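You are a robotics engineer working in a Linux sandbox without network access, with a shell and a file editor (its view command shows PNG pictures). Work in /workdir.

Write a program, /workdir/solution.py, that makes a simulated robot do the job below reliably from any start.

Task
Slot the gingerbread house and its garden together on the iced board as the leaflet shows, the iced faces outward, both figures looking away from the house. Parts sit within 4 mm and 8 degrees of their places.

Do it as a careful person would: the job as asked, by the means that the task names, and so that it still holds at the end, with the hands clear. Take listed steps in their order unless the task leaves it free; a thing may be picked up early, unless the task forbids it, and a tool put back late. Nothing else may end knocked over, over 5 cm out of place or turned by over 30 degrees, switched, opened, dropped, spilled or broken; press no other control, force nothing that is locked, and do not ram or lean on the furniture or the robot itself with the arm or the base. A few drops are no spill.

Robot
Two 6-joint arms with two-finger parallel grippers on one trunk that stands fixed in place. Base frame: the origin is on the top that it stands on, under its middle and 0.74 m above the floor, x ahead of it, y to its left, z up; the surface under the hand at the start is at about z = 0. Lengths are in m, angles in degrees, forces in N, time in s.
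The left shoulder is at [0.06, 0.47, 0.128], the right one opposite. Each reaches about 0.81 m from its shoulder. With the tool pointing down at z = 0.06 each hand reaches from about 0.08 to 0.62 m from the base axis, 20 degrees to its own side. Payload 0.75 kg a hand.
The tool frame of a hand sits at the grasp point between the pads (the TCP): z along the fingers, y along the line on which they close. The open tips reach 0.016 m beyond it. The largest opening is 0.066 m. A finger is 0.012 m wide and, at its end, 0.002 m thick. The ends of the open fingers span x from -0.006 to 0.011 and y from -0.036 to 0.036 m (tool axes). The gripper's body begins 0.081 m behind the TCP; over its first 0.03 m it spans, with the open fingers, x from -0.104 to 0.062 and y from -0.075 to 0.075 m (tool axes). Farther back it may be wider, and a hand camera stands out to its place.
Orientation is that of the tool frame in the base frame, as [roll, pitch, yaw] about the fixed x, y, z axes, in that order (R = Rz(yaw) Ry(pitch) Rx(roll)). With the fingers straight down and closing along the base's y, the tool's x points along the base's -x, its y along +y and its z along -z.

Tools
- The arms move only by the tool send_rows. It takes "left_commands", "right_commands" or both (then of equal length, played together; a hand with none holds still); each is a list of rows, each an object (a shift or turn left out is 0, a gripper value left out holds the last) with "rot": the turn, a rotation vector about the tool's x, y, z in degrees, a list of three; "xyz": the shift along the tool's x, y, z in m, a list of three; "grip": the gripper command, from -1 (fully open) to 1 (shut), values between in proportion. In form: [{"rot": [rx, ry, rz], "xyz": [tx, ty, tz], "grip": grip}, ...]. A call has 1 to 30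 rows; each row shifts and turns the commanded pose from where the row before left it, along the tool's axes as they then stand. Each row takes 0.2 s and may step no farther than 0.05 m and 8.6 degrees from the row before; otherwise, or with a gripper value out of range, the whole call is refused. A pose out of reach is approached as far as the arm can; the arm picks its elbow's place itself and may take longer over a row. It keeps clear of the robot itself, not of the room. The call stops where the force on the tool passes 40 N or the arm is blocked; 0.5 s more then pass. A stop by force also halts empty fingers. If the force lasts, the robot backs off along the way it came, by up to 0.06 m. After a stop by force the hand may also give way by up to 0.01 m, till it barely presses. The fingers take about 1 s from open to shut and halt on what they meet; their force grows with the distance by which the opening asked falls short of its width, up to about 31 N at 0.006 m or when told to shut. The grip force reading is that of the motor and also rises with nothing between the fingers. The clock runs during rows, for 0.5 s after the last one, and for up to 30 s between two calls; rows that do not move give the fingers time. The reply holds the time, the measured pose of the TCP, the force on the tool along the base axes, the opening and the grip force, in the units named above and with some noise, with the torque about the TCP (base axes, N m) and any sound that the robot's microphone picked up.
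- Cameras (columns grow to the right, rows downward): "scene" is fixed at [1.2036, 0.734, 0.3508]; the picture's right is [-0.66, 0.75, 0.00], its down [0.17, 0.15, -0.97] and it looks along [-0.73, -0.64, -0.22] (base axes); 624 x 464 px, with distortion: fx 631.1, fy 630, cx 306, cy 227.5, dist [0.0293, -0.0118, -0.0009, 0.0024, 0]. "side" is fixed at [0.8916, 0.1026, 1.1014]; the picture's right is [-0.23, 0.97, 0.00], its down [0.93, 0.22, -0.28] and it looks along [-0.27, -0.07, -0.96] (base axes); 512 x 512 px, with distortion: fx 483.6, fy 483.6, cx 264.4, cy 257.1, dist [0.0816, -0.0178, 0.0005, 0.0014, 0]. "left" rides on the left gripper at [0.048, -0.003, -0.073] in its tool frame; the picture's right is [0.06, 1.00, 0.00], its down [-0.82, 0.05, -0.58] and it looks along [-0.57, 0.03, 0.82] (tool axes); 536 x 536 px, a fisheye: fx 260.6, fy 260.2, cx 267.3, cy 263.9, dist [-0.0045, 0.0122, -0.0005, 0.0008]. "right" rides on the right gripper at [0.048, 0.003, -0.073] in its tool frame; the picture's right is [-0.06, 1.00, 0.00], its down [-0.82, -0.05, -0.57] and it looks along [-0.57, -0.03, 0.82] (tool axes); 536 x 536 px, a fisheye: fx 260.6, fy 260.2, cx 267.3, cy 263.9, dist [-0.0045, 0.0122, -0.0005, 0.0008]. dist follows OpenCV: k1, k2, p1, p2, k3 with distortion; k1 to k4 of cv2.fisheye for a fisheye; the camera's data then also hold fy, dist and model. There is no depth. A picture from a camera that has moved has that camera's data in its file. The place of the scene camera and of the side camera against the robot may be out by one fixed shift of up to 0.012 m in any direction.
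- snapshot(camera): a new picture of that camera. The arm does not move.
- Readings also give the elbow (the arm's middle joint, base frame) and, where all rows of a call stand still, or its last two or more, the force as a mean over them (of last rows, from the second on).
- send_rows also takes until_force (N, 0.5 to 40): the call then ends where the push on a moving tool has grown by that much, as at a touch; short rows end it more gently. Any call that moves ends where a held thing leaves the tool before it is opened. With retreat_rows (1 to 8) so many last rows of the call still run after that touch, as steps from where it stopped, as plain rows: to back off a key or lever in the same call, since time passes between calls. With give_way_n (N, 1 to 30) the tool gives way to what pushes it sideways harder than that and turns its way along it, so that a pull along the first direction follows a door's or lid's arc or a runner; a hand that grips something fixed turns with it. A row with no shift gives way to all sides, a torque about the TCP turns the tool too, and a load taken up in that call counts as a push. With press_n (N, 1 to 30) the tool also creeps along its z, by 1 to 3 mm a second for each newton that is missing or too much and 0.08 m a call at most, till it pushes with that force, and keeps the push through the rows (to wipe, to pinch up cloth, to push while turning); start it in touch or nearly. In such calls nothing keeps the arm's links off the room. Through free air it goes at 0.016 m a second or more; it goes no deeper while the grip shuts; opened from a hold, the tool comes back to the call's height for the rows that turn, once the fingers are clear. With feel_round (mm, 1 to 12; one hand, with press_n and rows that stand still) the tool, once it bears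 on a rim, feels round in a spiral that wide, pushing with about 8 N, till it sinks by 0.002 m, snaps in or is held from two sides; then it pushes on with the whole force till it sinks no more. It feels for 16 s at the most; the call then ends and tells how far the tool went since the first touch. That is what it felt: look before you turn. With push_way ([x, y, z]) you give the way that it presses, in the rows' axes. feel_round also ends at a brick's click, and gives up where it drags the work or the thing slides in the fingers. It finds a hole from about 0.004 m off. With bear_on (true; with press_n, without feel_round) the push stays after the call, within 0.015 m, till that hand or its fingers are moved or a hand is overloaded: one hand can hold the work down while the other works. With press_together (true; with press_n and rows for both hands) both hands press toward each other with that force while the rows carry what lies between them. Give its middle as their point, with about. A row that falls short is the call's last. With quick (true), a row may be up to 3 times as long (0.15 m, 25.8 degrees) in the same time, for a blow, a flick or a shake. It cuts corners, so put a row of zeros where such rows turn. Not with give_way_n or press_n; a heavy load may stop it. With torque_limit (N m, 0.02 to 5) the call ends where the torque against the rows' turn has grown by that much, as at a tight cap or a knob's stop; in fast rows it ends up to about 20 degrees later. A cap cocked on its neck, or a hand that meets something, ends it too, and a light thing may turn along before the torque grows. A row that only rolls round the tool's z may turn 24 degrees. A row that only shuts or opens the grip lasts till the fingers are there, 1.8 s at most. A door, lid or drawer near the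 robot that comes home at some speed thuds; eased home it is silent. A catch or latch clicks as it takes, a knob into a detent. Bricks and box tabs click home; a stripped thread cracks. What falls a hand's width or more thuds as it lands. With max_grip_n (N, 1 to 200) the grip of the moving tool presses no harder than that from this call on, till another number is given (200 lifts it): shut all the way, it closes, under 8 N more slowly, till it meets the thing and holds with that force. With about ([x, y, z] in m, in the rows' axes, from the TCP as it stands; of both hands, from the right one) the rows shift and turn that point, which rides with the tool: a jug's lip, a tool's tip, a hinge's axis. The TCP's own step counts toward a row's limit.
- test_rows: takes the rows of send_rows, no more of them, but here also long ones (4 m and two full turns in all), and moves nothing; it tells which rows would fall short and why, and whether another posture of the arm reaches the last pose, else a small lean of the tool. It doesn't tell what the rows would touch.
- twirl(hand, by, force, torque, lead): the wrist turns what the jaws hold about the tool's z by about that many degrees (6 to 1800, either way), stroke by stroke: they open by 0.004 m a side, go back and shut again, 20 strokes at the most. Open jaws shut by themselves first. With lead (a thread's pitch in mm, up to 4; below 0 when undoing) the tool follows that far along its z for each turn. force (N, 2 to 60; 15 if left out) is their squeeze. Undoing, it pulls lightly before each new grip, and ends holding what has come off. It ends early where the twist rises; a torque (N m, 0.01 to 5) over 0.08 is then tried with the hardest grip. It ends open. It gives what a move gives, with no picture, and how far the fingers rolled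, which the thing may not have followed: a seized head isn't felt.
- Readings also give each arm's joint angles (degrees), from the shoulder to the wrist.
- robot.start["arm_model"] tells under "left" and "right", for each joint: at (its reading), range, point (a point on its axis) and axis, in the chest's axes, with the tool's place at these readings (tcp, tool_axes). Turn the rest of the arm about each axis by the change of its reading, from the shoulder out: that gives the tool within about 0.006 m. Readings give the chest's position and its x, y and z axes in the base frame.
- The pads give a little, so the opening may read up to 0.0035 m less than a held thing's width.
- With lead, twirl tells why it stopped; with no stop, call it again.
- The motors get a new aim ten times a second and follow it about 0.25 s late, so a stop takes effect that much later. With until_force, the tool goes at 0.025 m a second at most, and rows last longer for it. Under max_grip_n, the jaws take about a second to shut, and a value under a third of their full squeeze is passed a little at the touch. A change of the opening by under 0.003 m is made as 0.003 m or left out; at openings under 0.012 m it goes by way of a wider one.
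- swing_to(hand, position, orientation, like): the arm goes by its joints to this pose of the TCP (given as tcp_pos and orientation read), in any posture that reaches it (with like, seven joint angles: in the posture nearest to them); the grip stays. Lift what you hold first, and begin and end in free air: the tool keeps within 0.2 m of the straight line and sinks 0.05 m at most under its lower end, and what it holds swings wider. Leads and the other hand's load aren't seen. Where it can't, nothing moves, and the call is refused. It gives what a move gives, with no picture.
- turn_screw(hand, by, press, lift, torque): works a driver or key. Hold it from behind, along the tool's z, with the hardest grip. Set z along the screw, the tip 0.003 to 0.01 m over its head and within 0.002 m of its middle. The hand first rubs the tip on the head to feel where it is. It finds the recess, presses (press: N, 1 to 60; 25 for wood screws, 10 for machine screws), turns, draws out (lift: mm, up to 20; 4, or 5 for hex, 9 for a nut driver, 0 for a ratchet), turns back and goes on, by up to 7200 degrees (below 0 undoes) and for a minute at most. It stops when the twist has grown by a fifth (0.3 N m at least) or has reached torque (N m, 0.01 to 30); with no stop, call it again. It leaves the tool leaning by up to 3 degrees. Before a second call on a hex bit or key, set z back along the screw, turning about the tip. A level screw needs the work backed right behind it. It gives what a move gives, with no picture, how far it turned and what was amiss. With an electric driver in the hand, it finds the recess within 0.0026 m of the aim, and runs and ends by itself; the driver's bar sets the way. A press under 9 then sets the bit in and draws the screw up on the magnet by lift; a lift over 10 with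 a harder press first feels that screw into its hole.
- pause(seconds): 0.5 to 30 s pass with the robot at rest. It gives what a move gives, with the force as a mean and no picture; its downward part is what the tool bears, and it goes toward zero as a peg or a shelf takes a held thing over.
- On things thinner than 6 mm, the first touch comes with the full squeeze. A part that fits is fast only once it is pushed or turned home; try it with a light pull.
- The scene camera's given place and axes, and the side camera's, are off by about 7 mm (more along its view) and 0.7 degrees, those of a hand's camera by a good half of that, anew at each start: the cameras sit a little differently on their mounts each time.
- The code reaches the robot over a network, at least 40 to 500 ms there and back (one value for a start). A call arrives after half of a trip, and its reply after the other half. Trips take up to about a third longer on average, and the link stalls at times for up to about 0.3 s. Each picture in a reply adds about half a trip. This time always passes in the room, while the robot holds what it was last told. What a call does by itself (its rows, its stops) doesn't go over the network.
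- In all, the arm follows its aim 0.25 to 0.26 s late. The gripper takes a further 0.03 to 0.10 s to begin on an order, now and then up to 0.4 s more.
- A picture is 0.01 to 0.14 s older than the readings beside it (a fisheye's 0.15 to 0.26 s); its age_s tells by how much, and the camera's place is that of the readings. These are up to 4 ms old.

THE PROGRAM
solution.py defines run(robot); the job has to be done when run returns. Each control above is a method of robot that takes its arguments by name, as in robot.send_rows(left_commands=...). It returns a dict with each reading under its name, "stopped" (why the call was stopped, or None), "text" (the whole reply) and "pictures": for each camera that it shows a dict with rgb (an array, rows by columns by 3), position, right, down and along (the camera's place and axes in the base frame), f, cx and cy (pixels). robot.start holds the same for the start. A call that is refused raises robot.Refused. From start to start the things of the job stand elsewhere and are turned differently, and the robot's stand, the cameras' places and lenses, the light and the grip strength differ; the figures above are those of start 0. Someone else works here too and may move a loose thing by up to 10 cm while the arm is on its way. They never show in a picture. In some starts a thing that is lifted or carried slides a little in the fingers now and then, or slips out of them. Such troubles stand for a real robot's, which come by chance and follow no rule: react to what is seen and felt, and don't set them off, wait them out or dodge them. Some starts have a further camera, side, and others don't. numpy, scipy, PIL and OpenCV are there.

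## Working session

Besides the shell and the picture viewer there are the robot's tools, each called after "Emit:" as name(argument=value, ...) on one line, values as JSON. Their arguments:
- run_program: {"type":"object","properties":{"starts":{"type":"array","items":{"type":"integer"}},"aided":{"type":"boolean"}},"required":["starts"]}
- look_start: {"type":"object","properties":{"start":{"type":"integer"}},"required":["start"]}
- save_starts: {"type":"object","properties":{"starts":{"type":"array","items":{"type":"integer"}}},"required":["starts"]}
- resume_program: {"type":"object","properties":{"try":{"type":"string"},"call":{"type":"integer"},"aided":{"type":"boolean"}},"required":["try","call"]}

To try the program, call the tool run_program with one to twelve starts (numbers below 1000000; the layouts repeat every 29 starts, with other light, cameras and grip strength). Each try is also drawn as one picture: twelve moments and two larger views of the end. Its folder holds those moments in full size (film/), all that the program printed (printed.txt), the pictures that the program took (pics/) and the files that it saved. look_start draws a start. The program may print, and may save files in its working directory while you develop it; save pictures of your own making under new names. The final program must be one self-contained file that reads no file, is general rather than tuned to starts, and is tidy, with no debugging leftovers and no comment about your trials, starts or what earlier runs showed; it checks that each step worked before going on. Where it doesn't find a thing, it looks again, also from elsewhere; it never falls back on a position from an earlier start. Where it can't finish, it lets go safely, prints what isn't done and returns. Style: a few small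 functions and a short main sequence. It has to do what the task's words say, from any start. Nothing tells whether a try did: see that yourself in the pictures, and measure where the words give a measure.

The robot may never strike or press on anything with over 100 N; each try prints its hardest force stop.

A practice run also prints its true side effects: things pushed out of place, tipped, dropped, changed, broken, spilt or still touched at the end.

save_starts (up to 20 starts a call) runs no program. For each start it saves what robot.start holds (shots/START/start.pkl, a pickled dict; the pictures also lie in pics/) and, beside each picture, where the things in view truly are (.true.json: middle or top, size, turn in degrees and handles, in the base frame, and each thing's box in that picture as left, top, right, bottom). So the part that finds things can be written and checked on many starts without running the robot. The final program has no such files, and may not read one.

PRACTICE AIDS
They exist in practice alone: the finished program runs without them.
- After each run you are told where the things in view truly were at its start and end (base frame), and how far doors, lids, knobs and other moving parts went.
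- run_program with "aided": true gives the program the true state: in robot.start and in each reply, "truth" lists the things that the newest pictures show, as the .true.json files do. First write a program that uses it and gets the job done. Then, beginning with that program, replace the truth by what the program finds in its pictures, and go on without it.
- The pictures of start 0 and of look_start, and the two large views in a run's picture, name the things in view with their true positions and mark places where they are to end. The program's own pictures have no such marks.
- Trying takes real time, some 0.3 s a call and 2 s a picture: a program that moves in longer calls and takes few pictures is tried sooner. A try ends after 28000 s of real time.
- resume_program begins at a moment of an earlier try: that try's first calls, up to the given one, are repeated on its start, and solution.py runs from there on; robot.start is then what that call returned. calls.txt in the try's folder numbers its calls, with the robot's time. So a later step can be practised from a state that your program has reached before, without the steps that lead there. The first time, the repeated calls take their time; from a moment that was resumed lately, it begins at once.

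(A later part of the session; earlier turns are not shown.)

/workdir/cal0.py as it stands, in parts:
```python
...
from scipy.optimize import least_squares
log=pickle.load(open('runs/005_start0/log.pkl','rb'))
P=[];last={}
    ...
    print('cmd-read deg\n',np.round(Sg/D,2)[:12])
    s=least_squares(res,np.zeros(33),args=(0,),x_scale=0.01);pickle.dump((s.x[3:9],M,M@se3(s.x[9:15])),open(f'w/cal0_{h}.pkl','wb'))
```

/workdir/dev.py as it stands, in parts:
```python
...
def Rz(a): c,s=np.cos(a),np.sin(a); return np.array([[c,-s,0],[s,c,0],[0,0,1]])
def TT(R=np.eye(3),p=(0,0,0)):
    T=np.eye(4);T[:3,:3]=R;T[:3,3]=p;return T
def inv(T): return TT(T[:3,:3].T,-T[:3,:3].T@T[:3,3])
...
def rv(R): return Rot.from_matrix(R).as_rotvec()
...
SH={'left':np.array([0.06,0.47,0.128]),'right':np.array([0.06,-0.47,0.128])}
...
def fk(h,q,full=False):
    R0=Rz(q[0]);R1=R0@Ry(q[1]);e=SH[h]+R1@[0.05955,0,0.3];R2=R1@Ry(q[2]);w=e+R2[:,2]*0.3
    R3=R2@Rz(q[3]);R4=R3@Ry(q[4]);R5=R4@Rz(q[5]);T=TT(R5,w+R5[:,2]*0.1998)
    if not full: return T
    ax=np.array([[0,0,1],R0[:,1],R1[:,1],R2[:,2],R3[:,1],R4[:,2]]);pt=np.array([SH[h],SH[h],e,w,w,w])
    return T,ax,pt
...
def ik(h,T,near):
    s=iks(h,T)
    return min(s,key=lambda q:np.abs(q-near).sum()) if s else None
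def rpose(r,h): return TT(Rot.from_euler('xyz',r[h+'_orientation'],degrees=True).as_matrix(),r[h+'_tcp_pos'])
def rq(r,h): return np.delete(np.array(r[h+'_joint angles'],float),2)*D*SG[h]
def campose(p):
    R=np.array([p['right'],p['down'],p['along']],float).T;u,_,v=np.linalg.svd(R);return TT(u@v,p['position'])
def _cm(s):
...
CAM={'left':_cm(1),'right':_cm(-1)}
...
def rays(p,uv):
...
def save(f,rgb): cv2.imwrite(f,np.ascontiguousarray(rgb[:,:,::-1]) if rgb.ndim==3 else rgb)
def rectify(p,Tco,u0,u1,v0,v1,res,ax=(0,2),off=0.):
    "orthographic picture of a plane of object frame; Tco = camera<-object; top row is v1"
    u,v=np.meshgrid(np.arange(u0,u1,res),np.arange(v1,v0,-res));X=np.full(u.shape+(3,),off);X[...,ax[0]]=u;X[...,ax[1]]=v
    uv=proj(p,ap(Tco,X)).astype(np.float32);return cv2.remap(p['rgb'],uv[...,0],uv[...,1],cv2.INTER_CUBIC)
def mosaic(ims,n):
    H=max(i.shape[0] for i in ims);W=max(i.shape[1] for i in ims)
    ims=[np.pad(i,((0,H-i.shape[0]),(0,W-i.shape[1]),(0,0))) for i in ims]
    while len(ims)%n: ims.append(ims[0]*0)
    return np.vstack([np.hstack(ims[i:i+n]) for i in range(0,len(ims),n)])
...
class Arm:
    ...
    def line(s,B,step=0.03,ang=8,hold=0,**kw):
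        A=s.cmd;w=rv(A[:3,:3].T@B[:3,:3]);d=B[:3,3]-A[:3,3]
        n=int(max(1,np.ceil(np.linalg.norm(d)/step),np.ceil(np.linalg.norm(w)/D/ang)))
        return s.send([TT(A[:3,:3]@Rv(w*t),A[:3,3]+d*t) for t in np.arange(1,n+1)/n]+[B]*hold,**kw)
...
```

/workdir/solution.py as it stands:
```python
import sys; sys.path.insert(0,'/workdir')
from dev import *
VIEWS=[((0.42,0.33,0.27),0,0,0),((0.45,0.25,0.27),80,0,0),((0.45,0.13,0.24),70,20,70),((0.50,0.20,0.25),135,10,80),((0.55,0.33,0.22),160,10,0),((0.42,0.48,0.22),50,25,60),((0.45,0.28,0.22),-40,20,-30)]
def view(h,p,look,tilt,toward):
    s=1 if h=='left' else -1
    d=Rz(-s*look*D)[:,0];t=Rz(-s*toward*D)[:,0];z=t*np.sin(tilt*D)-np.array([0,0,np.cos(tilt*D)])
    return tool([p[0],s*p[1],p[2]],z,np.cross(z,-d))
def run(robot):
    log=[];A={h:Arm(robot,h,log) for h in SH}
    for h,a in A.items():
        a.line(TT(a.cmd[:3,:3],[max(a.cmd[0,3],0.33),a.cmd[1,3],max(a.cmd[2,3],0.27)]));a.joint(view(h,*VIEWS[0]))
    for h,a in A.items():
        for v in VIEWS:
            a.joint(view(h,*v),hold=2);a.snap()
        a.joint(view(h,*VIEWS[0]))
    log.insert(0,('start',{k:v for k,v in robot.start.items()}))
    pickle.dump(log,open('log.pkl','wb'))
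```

```bash
cd /workdir
python - <<'E'
from dev import *
log=pickle.load(open('runs/012_start15/log.pkl','rb'))
P=[e[2]['rgb'] for e in log if e[0]=='pic']
save('w/m.png',mosaic([cv2.resize(p,(400,400),interpolation=cv2.INTER_AREA) for p in P[:5]+P[7:12]],5))
last={}
for e in log:
    if e[0]=='move': last[e[1]]=e
    if e[0]=='pic':
        M=inv(rpose(last[e[1]][3],e[1]))@campose(e[2]);print(e[1],np.round(M[:3,3]*1e3,1),np.round(rv(CAM[e[1]][:3,:3].T@M[:3,:3])/D,2),e[2]['age_s'])
E
```

```text
left [ 47.8  -3.4 -72.6] [0.03 0.05 0.05] 0.183
left [ 47.   -3.2 -72.4] [0.07 0.04 0.04] 0.199
left [ 47.6  -3.1 -72.3] [0.1  0.06 0.  ] 0.179
left [ 47.5  -2.7 -72.6] [ 0.12 -0.   -0.01] 0.174
left [ 47.4  -2.8 -72.7] [ 0.13 -0.02  0.02] 0.174
left [ 47.6  -3.1 -72.4] [0.02 0.02 0.03] 0.197
left [ 48.2  -3.  -72.6] [ 0.01  0.04 -0.01] 0.193
right [ 46.9   2.4 -72.3] [-0.01  0.01 -0.  ] 0.238
right [ 48.    1.9 -72.6] [-0.03  0.02 -0.05] 0.234
right [ 48.3   2.1 -72.6] [-0.01  0.05 -0.01] 0.211
right [ 48.6   3.  -72.5] [ 0.02 -0.03 -0.07] 0.219
right [ 48.3   3.3 -72.6] [ 0.02 -0.04 -0.07] 0.225
right [ 47.9   2.  -72.6] [-0.01 -0.04 -0.01] 0.208
right [ 47.5   2.8 -72.3] [0.   0.1  0.06] 0.231
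```

View /workdir/w/m.png

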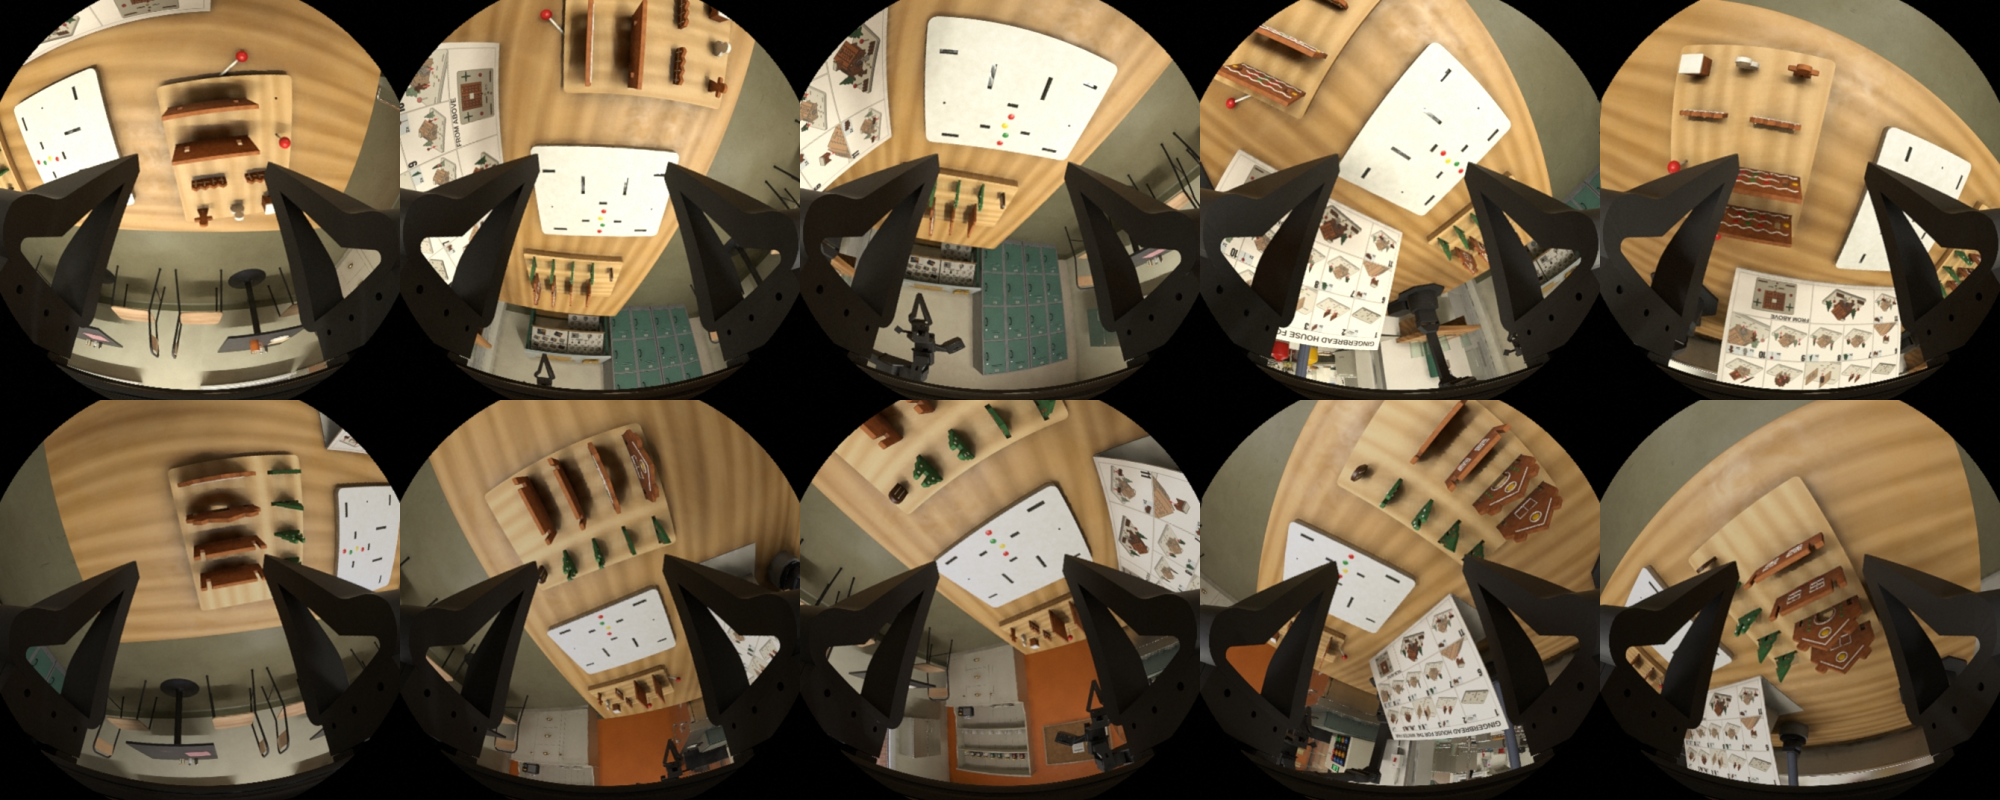

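```bash
cd /workdir && python - <<'E'
from dev import *
log=pickle.load(open('runs/006_start0/log.pkl','rb'))
last={};n=0
for i,e in enumerate(log):
    if e[0]=='move': last[e[1]]=e
    if e[0]=='pic' and isinstance(e[3],str) and e[3][:2] in('at','he') and n<12:
        n+=1;M=inv(rpose(last[e[1]][3],e[1]))@campose(e[2]);print(e[3],np.round(M[:3,3]*1e3,1),np.round(rv(CAM[e[1]][:3,:3].T@M[:3,:3])/D,2),last[e[1]][3][e[1]+'_tcp_pos'],e[2]['position'])
# rack orthophotos from run 005
log=pickle.load(open('runs/005_start0/log.pkl','rb'));CAL={h:pickle.load(open(f'w/cal0_{h}.pkl','rb')) for h in SH}
P=[]
for e in log:
    if e[0]=='move': last[e[1]]=e
    else:
        h=e[1];q=ik(h,campose(e[2])@inv(CAL[h][1]),rq(last[h][3],h));P.append((h,e[2],fk(h,q+CAL[h][0])@CAL[h][2]))
ims=[]
for h,Tr,box in (('right',TT(Rz(76*D),[.609,-.312,.02]),(-.2,.07,-.06,.28)),('left',TT(Rz(95*D),[.654,.259,.02]),(-.07,.2,-.06,.28))):
    S=[]
    for hh,p,C in P:
        if hh==h and abs(C[1,3])>0.15:
            im=rectify(p,inv(C)@Tr,*box,0.0005,ax=(0,1)).astype(np.float32);im[im.max(2)<45]=np.nan;S.append(im)
    im=np.nan_to_num(np.nanmedian(S,0)).astype(np.uint8);print(len(S))
    for x in np.arange(-.2,.21,.02):
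        u=int(round((x-box[0])/.0005));cv2.line(im,(u,0),(u,8),(0,0,255));cv2.putText(im,'%d'%round(x*1e3),(u-12,20),0,0.33,(0,0,255))
    for y in np.arange(-.06,.28,.02):
        v=int(round((box[3]-y)/.0005));cv2.line(im,(0,v),(8,v),(0,0,255));cv2.putText(im,'%d'%round(y*1e3),(10,v+4),0,0.33,(0,0,255))
    ims.append(im)
save('w/m.png',mosaic(ims,2))
E
```

```text
at 10 [ 47.1   2.9 -72.7] [ 0.11 -0.11 -0.04] [0.5285, -0.4057, 0.0734] [ 0.5117 -0.455   0.1427]
held 10 [ 47.    2.9 -72.5] [ 0.06 -0.04 -0.04] [0.5293, -0.4059, 0.0741] [ 0.5125 -0.4549  0.1433]
at 2 [ 46.9   3.2 -72.7] [ 0.09 -0.08 -0.14] [0.419, -0.3761, 0.0918] [ 0.4027 -0.4247  0.1616]
held 2 [ 47.4   3.2 -72.6] [ 0.11 -0.05 -0.03] [0.4199, -0.3763, 0.0922] [ 0.4032 -0.4252  0.1619]
at 3 [ 47.5   3.  -72.6] [ 0.04 -0.08 -0.08] [0.366, -0.3618, 0.0931] [ 0.3498 -0.4107  0.163 ]
held 3 [ 47.2   3.  -72.7] [ 0.13 -0.07 -0.1 ] [0.3662, -0.3623, 0.0933] [ 0.35   -0.4109  0.1633]
at 11 [ 47.1   3.  -72.5] [ 0.07 -0.08 -0.07] [0.5569, -0.2932, 0.0717] [ 0.5415 -0.3427  0.141 ]
held 11 [ 47.1   3.  -72.5] [ 0.06 -0.1  -0.06] [0.5571, -0.2935, 0.0716] [ 0.5417 -0.343   0.1409]
at 12 [ 47.1   3.  -72.7] [ 0.04 -0.08 -0.11] [0.3937, -0.2535, 0.0731] [ 0.3785 -0.3015  0.1436]
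held 12 [ 47.    3.  -72.7] [ 0.11 -0.13 -0.1 ] [0.3938, -0.2531, 0.0728] [ 0.3785 -0.3012  0.1432]
at 1 [ 47.2   2.7 -72.6] [ 0.07 -0.03 -0.09] [0.6101, -0.3119, 0.0584] [ 0.5946 -0.362   0.1274]
held 1 [ 47.    2.7 -72.6] [ 0.12 -0.01 -0.07] [0.6099, -0.3119, 0.0589] [ 0.5944 -0.3619  0.1278]
17
17<stdin>:21: RuntimeWarning: All-NaN slice encountered
```

View /workdir/w/m.png

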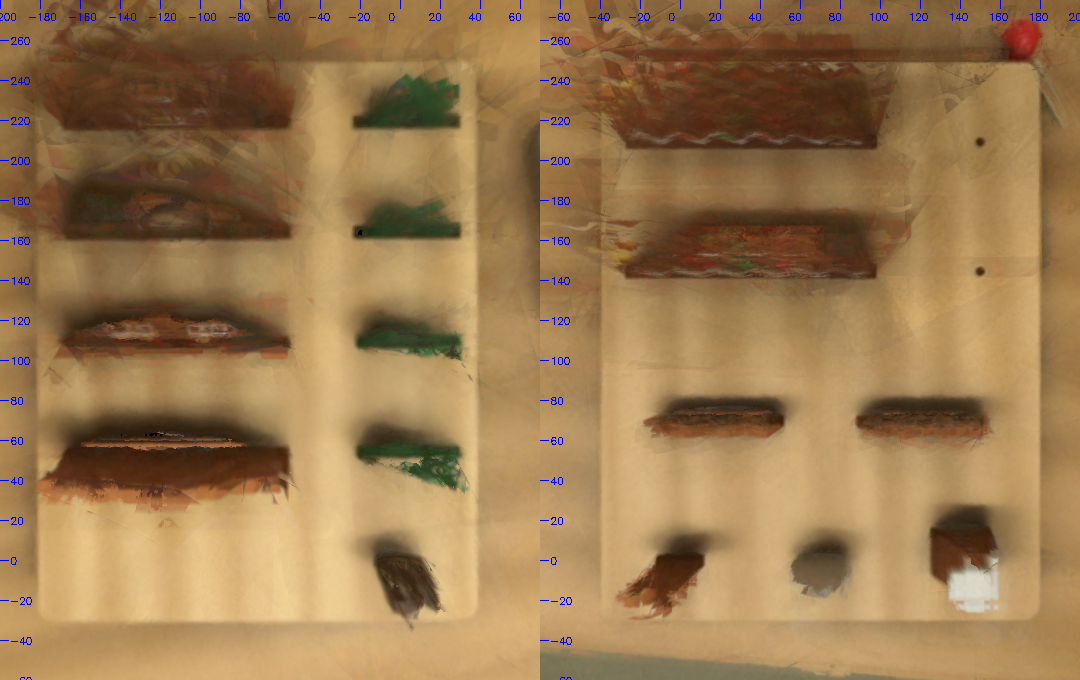

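```bash
cd /workdir
mkdir -p src && cat > src/p1_math.py <<'E'
"""Builds the gingerbread house and its garden on the iced board, in the leaflet's order.

The hand cameras match edge models of the kit to their pictures. One Kalman filter holds the pose of
every thing and the errors of both arms, so each picture also calibrates the arm that took it. Every
pick and every fit is planned free of collisions, felt home with a light touch and checked by eye.
"""
import cv2
import numpy as np
from scipy.spatial.transform import Rotation

MM, DEG = 1e-3, np.pi / 180
EX, EY, EZ = np.eye(3)
RNG = np.random.default_rng(0)


class Trouble(Exception):
    """A step did not work out; the caller looks again and retries."""


# ---------------------------------------------------------------- poses

def unit(v):
    return v / (np.linalg.norm(v, axis=-1, keepdims=True) + 1e-12)


def shift(v):
    pose = np.eye(4)
    pose[:3, 3] = v
    return pose


def turn(vector, about=(0, 0, 0)):
    pose = np.eye(4)
    pose[:3, :3] = cv2.Rodrigues(np.asarray(vector, float))[0]
    pose[:3, 3] = about - pose[:3, :3] @ about
    return pose


def at(x=0., y=0., z=0., yaw=0., pitch=0., roll=0.):
    """A pose from millimetres and degrees."""
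    return shift(np.array([x, y, z]) * MM) @ turn(EZ * yaw * DEG) @ turn(EY * pitch * DEG) @ turn(EX * roll * DEG)


def aimed(origin, z, y):
    """The frame with this z axis whose y axis lies nearest to the given one."""
    pose, z = shift(origin), unit(z)
    y = unit(y - z * (y @ z))
    pose[:3, :3] = np.c_[np.cross(y, z), y, z]
    return pose


def inverse(pose):
    result = np.eye(4)
    result[:3, :3] = pose[:3, :3].T
    result[:3, 3] = -pose[:3, 3] @ pose[:3, :3]
    return result


def apply(pose, points):
    return points @ pose[:3, :3].T + pose[:3, 3]


def from_twist(twist):
    return shift(twist[:3]) @ turn(twist[3:])


def to_twist(pose):
    return np.r_[pose[:3, 3], Rotation.from_matrix(pose[:3, :3]).as_rotvec()]


def adjoint(pose):
    result = np.zeros((6, 6))
    result[:3, :3] = result[3:, 3:] = pose[:3, :3]
    result[:3, 3:] = np.cross(pose[:3, 3], pose[:3, :3].T).T
    return result


def gap(a, b):
    """Distance and angle between two poses."""
    twist = to_twist(inverse(a) @ b)
    return np.linalg.norm(twist[:3]), np.linalg.norm(twist[3:])


def blend(a, b, share):
    return a @ from_twist(to_twist(inverse(a) @ b) * share)


def heading(pose):
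    return np.arctan2(pose[1, 0], pose[0, 0])


def wrap(angle):
    return (angle + np.pi) % (2 * np.pi) - np.pi


def sigmas(x, y, z, rx, ry, rz):
    """Standard deviations of a pose from millimetres and degrees."""
    return np.array([x * MM, y * MM, z * MM, rx * DEG, ry * DEG, rz * DEG])


# ---------------------------------------------------------------- kinematics

UPPER_ARM, FOREARM, HAND = np.array([0.05955, 0, 0.3]), 0.3, 0.1998
JOINT_AXES = (2, 1, 1, 2, 1, 2)
LOW, HIGH = np.array([[-120, -70, 24, -130, 14, -165], [120, 67, 150, 130, 116, 165]]) * DEG


def chain(shoulder, q):
    """Tool poses, joint axes and points on these axes for joint angles of shape (..., 6)."""
    frame, axes, frames = np.eye(3), [], []
    for joint, axis in enumerate(JOINT_AXES):
        i, j = (axis + 1) % 3, (axis + 2) % 3
        step = np.zeros(q.shape[:-1] + (3, 3))
        step[..., axis, axis] = 1
        step[..., i, i] = step[..., j, j] = np.cos(q[..., joint])
        step[..., j, i] = np.sin(q[..., joint])
        step[..., i, j] = -step[..., j, i]
        frame = frame @ step
        frames.append(frame)
        axes.append(frame[..., axis])
    elbow = shoulder + frames[1] @ UPPER_ARM
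    wrist = elbow + FOREARM * frames[2][..., 2]
    tool = np.zeros(q.shape[:-1] + (4, 4))
    tool[..., :3, :3], tool[..., :3, 3], tool[..., 3, 3] = frame, wrist + HAND * frame[..., 2], 1
    base = shoulder + 0 * elbow
    return tool, np.stack(axes, -2), np.stack([base, base, elbow, wrist, wrist, wrist], -2)


def joint_angles(shoulder, tool):
    """Joint angles, elbow up and wrist bent down, for tool poses (..., 4, 4); NaN out of reach."""
    wrist = tool[..., :3, 3] - HAND * tool[..., :3, 2] - shoulder
    out, up = np.hypot(wrist[..., 0], wrist[..., 1]), wrist[..., 2]
    upper, crook = np.linalg.norm(UPPER_ARM), np.arctan2(UPPER_ARM[0], UPPER_ARM[2])
    cosine = (out ** 2 + up ** 2 - upper ** 2 - FOREARM ** 2) / (2 * upper * FOREARM)
    bend = np.where(np.abs(cosine) <= 1, np.arccos(np.clip(cosine, -1, 1)), np.nan)
    q = np.zeros(out.shape + (6,))
    q[..., 0] = np.arctan2(wrist[..., 1], wrist[..., 0])
    q[..., 1] = np.arctan2(out, up) - np.arctan2(FOREARM * np.sin(bend), upper + FOREARM * cosine) - crook
    q[..., 2] = bend + crook
    rest = np.swapaxes(chain(shoulder, q)[0][..., :3, :3], -1, -2) @ tool[..., :3, :3]
    q[..., 3] = np.arctan2(rest[..., 1, 2], rest[..., 0, 2])
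    q[..., 4] = np.arccos(np.clip(rest[..., 2, 2], -1, 1))
    q[..., 5] = np.arctan2(rest[..., 2, 1], -rest[..., 2, 0])
    return q


def within_limits(q):
    return ((q > LOW) & (q < HIGH)).all(-1)


def gravity_torques(tool, axes, points):
    """What the weight of the links puts on each joint, in N m."""
    masses = ((1.0, (points[1] + points[2]) / 2, 1), (0.9, (points[2] + points[3]) / 2, 2),
              (0.9, apply(tool, np.array([-0.02, 0, -0.1])), 5))
    return sum(9.81 * mass * np.sum(np.cross(EZ, centre - points) * axes, 1) * (np.arange(6) <= last)
               for mass, centre, last in masses)


def hand_spheres():
    """Rows of x, y, z and radius that fill the shut gripper, and the way each moves as it opens."""
    rows = []
    for depth in (1.3, 4, 7.5, 11.5, 16.5, 22.5, 30, 38, 47, 57, 68, 80):
        radius = min(1 + 0.24 * depth, 15.5)
        low, high = -2 - 0.384 * min(depth, 66) + radius, 8.5 + 0.33 * min(depth, 66) - radius
        for x in np.linspace(low, high, int(np.ceil((high - low) / (1.4 * radius))) + 1):
            rows += [(x, side * radius, 16 - depth, radius, side) for side in (-1, 1)]
    rows += [(x, y, -91, 19, 0) for x in (-14, 18) for y in (-66, -40, -13, 13, 40, 66)]
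    rows += [(54, 0, -86, 17, 0), (-80, 0, -116, 35, 0), (-45, 0, -116, 35, 0)]
    rows += [(0, 0, z, 43, 0) for z in (-128, -165, -200)]
    rows = np.array(rows)
    return rows[:, :4] * MM, rows[:, 4]


HAND_SPHERES, JAW_SIDES = hand_spheres()
E
cat > src/p2_kit.py <<'E'


# ---------------------------------------------------------------- shapes (outlines in mm)

ANY, WOOD, BISCUIT, GREEN, WHITE, CHOCOLATE, RED, YELLOW, DARK = range(9)
FLAT = at(roll=-90)


def box(x0, x1, z0, z1, corner=0.):
    if not corner:
        return np.array([(x0, z0), (x1, z0), (x1, z1), (x0, z1)], float)
    centres = box(x0 + corner, x1 - corner, z0 + corner, z1 - corner)
    return np.vstack([arc(x, z, corner, 180 + 90 * i, 270 + 90 * i, 4) for i, (x, z) in enumerate(centres)])


def arc(x, z, radius, start, end, count):
    angles = np.linspace(start, end, count) * DEG
    return np.c_[x + radius * np.cos(angles), z + radius * np.sin(angles)]


def disc(x, z, radius):
    return arc(x, z, radius, 0, 337.5, 16)


def mirrored(*pieces):
    """A symmetric outline from its right half, given from the bottom up."""
    half = np.vstack(pieces)
    return np.vstack([half, half[half[:, 0] > 1e-6][::-1] * (-1, 1)])


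def tab(half_width):
    return [(half_width - 1.5, -10), (half_width, -8.5), (half_width, 0)]


def dots(colour, radius, *places):
    return [(colour, disc(side * x, z, radius)) for x, z in places for side in ((1, -1) if x else (1,))]


class Slab:
    """Outlines in the x-z plane of a frame, thickened along its y; the -y face may carry patches of colour.

    The first outline runs anticlockwise and holes run clockwise.
    """

    def __init__(self, outlines, colour, thickness=6., patches=(), both=False, rim=None, frame=np.eye(4)):
        self.half, self.colour, self.both, self.frame = thickness * MM / 2, colour, both, frame
        self.rim = colour if rim is None else rim
        outlines = [ring * MM for ring in outlines]
        patches = [(shade, ring * MM) for shade, ring in patches]
        self.starts = np.vstack(outlines)
        self.sides = np.vstack([np.roll(ring, -1, 0) - ring for ring in outlines])
        low, high = self.starts.min(0), self.starts.max(0)
        self.centre = np.insert((low + high) / 2, 1, 0)
        self.extent = np.insert((high - low) / 2, 1, self.half)
        self.size = (high - low).max()
        self.paint(outlines, patches, low - 12 * MM, high + 12 * MM)
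        self.trace(outlines, patches)

    def paint(self, outlines, patches, low, high):
        """Rasters of the colour and of the signed distance from the outline."""
        self.low, self.high, self.cell = low, high, max(0.2 * MM, self.size / 700)
        self.colours = np.zeros(np.ceil((high - low) / self.cell).astype(int)[::-1] + 2, np.uint8)
        for shade, rings in [(self.colour, outlines)] + [(shade, [ring]) for shade, ring in patches]:
            cv2.fillPoly(self.colours, [np.int32((ring - low) / self.cell * 16) for ring in rings], shade, shift=4)
        inside = np.uint8(self.colours > 0)
        self.distances = self.cell * (cv2.distanceTransform(1 - inside, cv2.DIST_L2, 5)
                                      - cv2.distanceTransform(inside, cv2.DIST_L2, 5))

    def trace(self, outlines, patches):
        """Points on all edges, each with its tangent and the normals of the two faces that meet there."""
        spacing, rows = np.clip(self.size / 50, 1.2 * MM, 4 * MM), []
        for ring, is_patch in [(ring, False) for ring in outlines] + [(ring, True) for _, ring in patches]:
            corners = np.insert(ring, 1, 0, 1)
            sides = np.roll(corners, -1, 0) - corners
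            normals = np.cross(EY, unit(sides))
            lengths = np.linalg.norm(sides, axis=1)
            ends = np.cumsum(lengths)
            along = np.arange(spacing / 2, ends[-1], spacing)
            k = np.searchsorted(ends, along)
            points = corners[k] + sides[k] * (1 - (ends[k] - along) / lengths[k])[:, None]
            for face in (-EY,) if is_patch and not self.both else (-EY, EY):
                rows.append(np.stack([points + face * self.half, unit(sides[k]), face + 0 * points,
                                      normals[k] * (not is_patch)], 1))
            before = np.roll(normals, 1, 0)
            convex = (np.sum(before * unit(sides), 1) < -0.02) & (not is_patch)
            count = int(np.ceil(2 * self.half / spacing))
            for y in (np.arange(count) + 0.5) / count * 2 - 1:
                rows.append(np.stack([corners + EY * y * self.half, EY + 0 * corners, before, normals], 1)[convex])
        self.edges = np.vstack(rows)

    def lookup(self, raster, flat):
        cells = ((np.clip(flat, self.low, self.high) - self.low) / self.cell + 0.5).astype(int)
        return raster[cells[..., 1], cells[..., 0]]

    def distance(self, points):
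        """Signed distance of points in the slab's frame."""
        flat = points[..., ::2]
        across = np.maximum(self.lookup(self.distances, flat),
                            np.linalg.norm(np.maximum(np.abs(points - self.centre) - self.extent, 0)[..., ::2], axis=-1)
                            - np.all((flat > self.low) & (flat < self.high), -1))
        through = np.abs(points[..., 1]) - self.half
        return np.where((across > 0) & (through > 0), np.hypot(across, through), np.maximum(across, through))

    def hit(self, origin, rays):
        """Range and colour at which rays from one origin meet the slab; the range is infinite at a miss."""
        ranges, colours = np.full(len(rays), np.inf), np.zeros(len(rays), int)
        with np.errstate(divide="ignore", invalid="ignore"):
            walls = (self.centre + self.extent * np.array([-1.001, 1.001])[:, None, None] - origin) / rays
            enter, leave = np.maximum(walls.min(0).max(1), 0), walls.max(0).min(1)
            k = np.flatnonzero(enter < leave)
            colour = self.lookup(self.colours, (origin + rays[k] * enter[k, None])[:, ::2])
            on_face = (colour > 0) & (walls.min(0).argmax(1)[k] == 1)
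            ranges[k[on_face]] = enter[k[on_face]]
            colours[k[on_face]] = colour[on_face] if self.both or origin[1] < 0 else self.colour
            k = k[~on_face]
            way, start = rays[k][:, None, ::2], self.starts - origin[::2]
            scale = way[..., 0] * self.sides[:, 1] - way[..., 1] * self.sides[:, 0]
            far = (start[:, 0] * self.sides[:, 1] - start[:, 1] * self.sides[:, 0]) / scale
            share = (start[:, 0] * way[..., 1] - start[:, 1] * way[..., 0]) / scale
            met = (share >= 0) & (share <= 1) & (far >= enter[k, None]) & (far <= leave[k, None])
        ranges[k], colours[k] = np.where(met, far, np.inf).min(1, initial=np.inf), self.rim
        return ranges, colours


def gable(doorway, patches):
    down, out = np.array([np.cos(PITCH * DEG), -np.sin(PITCH * DEG)]), np.array([np.sin(PITCH * DEG), np.cos(PITCH * DEG)])
    peg = [(0, APEX) + down * (ROOF_DROP + s) + out * h
           for s, h in ((10, 0), (10, 8.5), (8.5, 10), (-8.5, 10), (-10, 8.5), (-10, 0))]
    notch = [(36.7, 0), (38.2, 1.5), (38.2, 29), (45.8, 29), (45.8, 1.5), (47.3, 0), (56, 0), (56, 52)]
    return [Slab([mirrored(*doorway, notch, peg, [(0, APEX)])], BISCUIT, patches=patches + dots(YELLOW, 6, (0, 69)))]


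PITCH, APEX, ROOF_DROP = 40, 99, 43
BOUGHS = [(26, 0), (26, 3), (12.5, 22), (20.3, 22), (20.3, 23.5), (10.4, 41.3), (15, 41.3)]
BOARD_SLOTS = [(42, 30, 6.8, 41), (0, -12, 17, 6.8), (108, 60, 25, 6.8), (36, -62, 17, 6.8), (95, -90, 31, 6.8)]
SHAPES = {
    "board": [Slab([box(-140, 140, -110, 110, 12)], WHITE, 18, rim=ANY, frame=at(z=-9) @ FLAT, patches=[
        (DARK, box(side * x - a / 2, side * x + a / 2, y - b / 2, y + b / 2))
        for x, y, a, b in BOARD_SLOTS for side in ((1, -1) if x else (1,))] + dots(DARK, 2.3, (108, -25)))],
    "rack": [Slab([box(-110, 110, -140, 140, 10)], WOOD, 20, frame=at(z=-10) @ FLAT)],
    "leaflet": [Slab([box(-213.5, 213.5, 0, 300)], WHITE, 3, rim=ANY, frame=at(roll=-30) @ at(y=1.5))],
    "wall": [Slab([mirrored(tab(20), [(56, 0), (56, 56), (47.3, 56), (45.8, 54.5), (45.8, 28), (38.2, 28),
                                      (38.2, 54.5), (36.7, 56)])], BISCUIT, patches=dots(RED, 3, (8, 8), (24, 8)))],
    "door": [Slab([mirrored(tab(8), [(12, 0)], arc(0, 28, 12, 0, 90, 5))], CHOCOLATE)],
    "door gable": gable([arc(0, 28, 13.5, 90, 0, 5), [(13.5, 0)]], dots(GREEN, 3, (27.5, 20), (27.5, 33.5), (27.5, 47))),
    "window gable": gable([], []),
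    "roof": [Slab([box(-62, 62, -42, 42), box(37.5, 46.5, -11.5, 11.5)[::-1], box(-46.5, -37.5, -11.5, 11.5)[::-1]],
                  BISCUIT, patches=dots(YELLOW, 4.3, (55, 0)) + dots(RED, 4, (18, 11), (18, -11))
                  + dots(GREEN, 4, (0, 11), (0, -11)))],
    "chimney": [Slab([mirrored([(0, 10), (12, 0), (15, 0), (15, 30.5)])], BISCUIT, 23.5),
                Slab([box(-16.5, 16.5, 30.5, 35)], WHITE, 26)],
    "lower tree": [Slab([mirrored(tab(12), BOUGHS, [(9.7, 54), (5.2, 54), (3.7, 52.5), (3.7, 26)])], GREEN)],
    "upper tree": [Slab([mirrored([(3.7, 27), (3.7, 1.5), (5.2, 0)], BOUGHS, [(0, 78)])], GREEN)],
    "lollipop": [Slab([disc(0, 0, 10)], RED, 0.2, both=True), Slab([box(-2, 2, -50, -9)], WHITE, 0.2, both=True)],
    "snowman": [Slab([mirrored(tab(8), [(13, 0), (13, 2), (10.5, 2.3)], arc(0, 13, 15, -30, 60, 4),
                               arc(0, 35, 10, -54, 90, 5))], WHITE, patches=dots(RED, 2, (0, 34)))],
    "man": [Slab([mirrored(tab(8), [(11.5, 0), (7, 17.6), (7, 25)], arc(13.5, 29.5, 4.5, -90, 90, 5), [(4, 35)],
                           arc(0, 42.5, 8.5, -45, 90, 5)), np.array([(-2.5, 2), (0, 13), (2.5, 2)])], BISCUIT)],
    "fence": [Slab([mirrored(tab(15), [(32, 0), (32, 24), (24, 32), (16, 24), (8, 32), (0, 24)])], BISCUIT)],
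}

# Where the parts stand in each rack, whose frame lies at the middle of its top.
RACKS = {
    "right": [("wall", at(-40, -55)), ("wall", at(-40, 0)), ("door", at(70, -110)),
              ("door gable", at(-40, 55, -12)), ("window gable", at(-40, 110, -12)),
              ("lower tree", at(75, -55)), ("lower tree", at(75, 0)),
              ("upper tree", at(75, 55, -12)), ("upper tree", at(75, 110, -12))],
    "left": [("roof", at(-35, 35, 30)), ("roof", at(-35, 100, 30)), ("chimney", at(70, -110)),
             ("snowman", at(0, -110)), ("man", at(-70, -110)), ("fence", at(-50, -40)), ("fence", at(50, -40))],
}
RACK_HOLES = [at(80, 35, 38), at(80, 100, 38)]


def roof_place(side):
    return at(0, 30, APEX, yaw=90 * side) @ at(roll=PITCH - 90) @ at(y=-3, z=-ROOF_DROP)


# The leaflet's steps: the kind of part and its pose on the board, whose candy path leads along -y.
STEPS = [("wall", at(42, 30, yaw=90)), ("wall", at(-42, 30, yaw=-90)), ("door", at(0, -12)),
         ("door gable", at(0, -12)), ("window gable", at(0, 72, yaw=180)),
         ("roof", roof_place(1)), ("roof", roof_place(-1)), ("chimney", at(0, 30, 96.8)),
         ("lower tree", at(108, 60)), ("lower tree", at(-108, 60)),
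         ("upper tree", at(108, 60, yaw=90)), ("upper tree", at(-108, 60, yaw=90)),
         ("lollipop", at(108, -25, 38)), ("lollipop", at(-108, -25, 38)),
         ("snowman", at(36, -62)), ("man", at(-36, -62)), ("fence", at(95, -90)), ("fence", at(-95, -90))]
E
cat > build.sh <<'E'
#!/bin/sh
cd /workdir && cat src/p*.py > core.py
E
chmod +x build.sh; ./build.sh; python - <<'E'
import time;t=time.time()
from core import *
print(time.time()-t,len(HAND_SPHERES),{k:sum(len(s.edges) for s in v) for k,v in SHAPES.items()})
import dev
q=np.array([.3,.5,1,.4,1.2,-.7]);T=chain(dev.SH['left'],q)[0];print(np.abs(T-dev.fk('left',q)).max(),joint_angles(dev.SH['left'],T))
s=SHAPES['wall'][0];print(s.edges[0],s.edges[-1]);print(np.round(apply(SHAPES['board'][0].frame,np.array([[0,-.009,.05]])),4),np.round(roof_place(1),3),np.round(SHAPES['leaflet'][0].frame,3))
E
```

```text
0.4255673885345459 104 {'board': 732, 'rack': 572, 'leaflet': 730, 'wall': 494, 'door': 316, 'door gable': 654, 'window gable': 536, 'roof': 534, 'chimney': 548, 'lower tree': 558, 'upper tree': 450, 'lollipop': 274, 'snowman': 416, 'man': 493, 'fence': 404}
0.0 [ 0.3  0.5  1.   0.4  1.2 -0.7]
[[ 0.0193 -0.003  -0.0092]
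 [ 0.7071  0.      0.7071]
 [ 0.     -1.     -0.    ]
 [ 0.7071  0.     -0.7071]] [[-0.0216 -0.003   0.0062]
 [ 0.5556  0.      0.8315]
 [-0.     -1.      0.    ]
 [ 0.      0.     -0.    ]]
[[0.   0.05 0.  ]] [[ 0.    -0.643 -0.766  0.035]
 [ 1.     0.     0.     0.03 ]
 [ 0.    -0.766  0.643  0.074]
 [ 0.     0.     0.     1.   ]] [[ 1.     0.     0.     0.   ]
 [ 0.     0.866  0.5    0.001]
 [ 0.    -0.5    0.866 -0.001]
 [ 0.     0.     0.     1.   ]]
```

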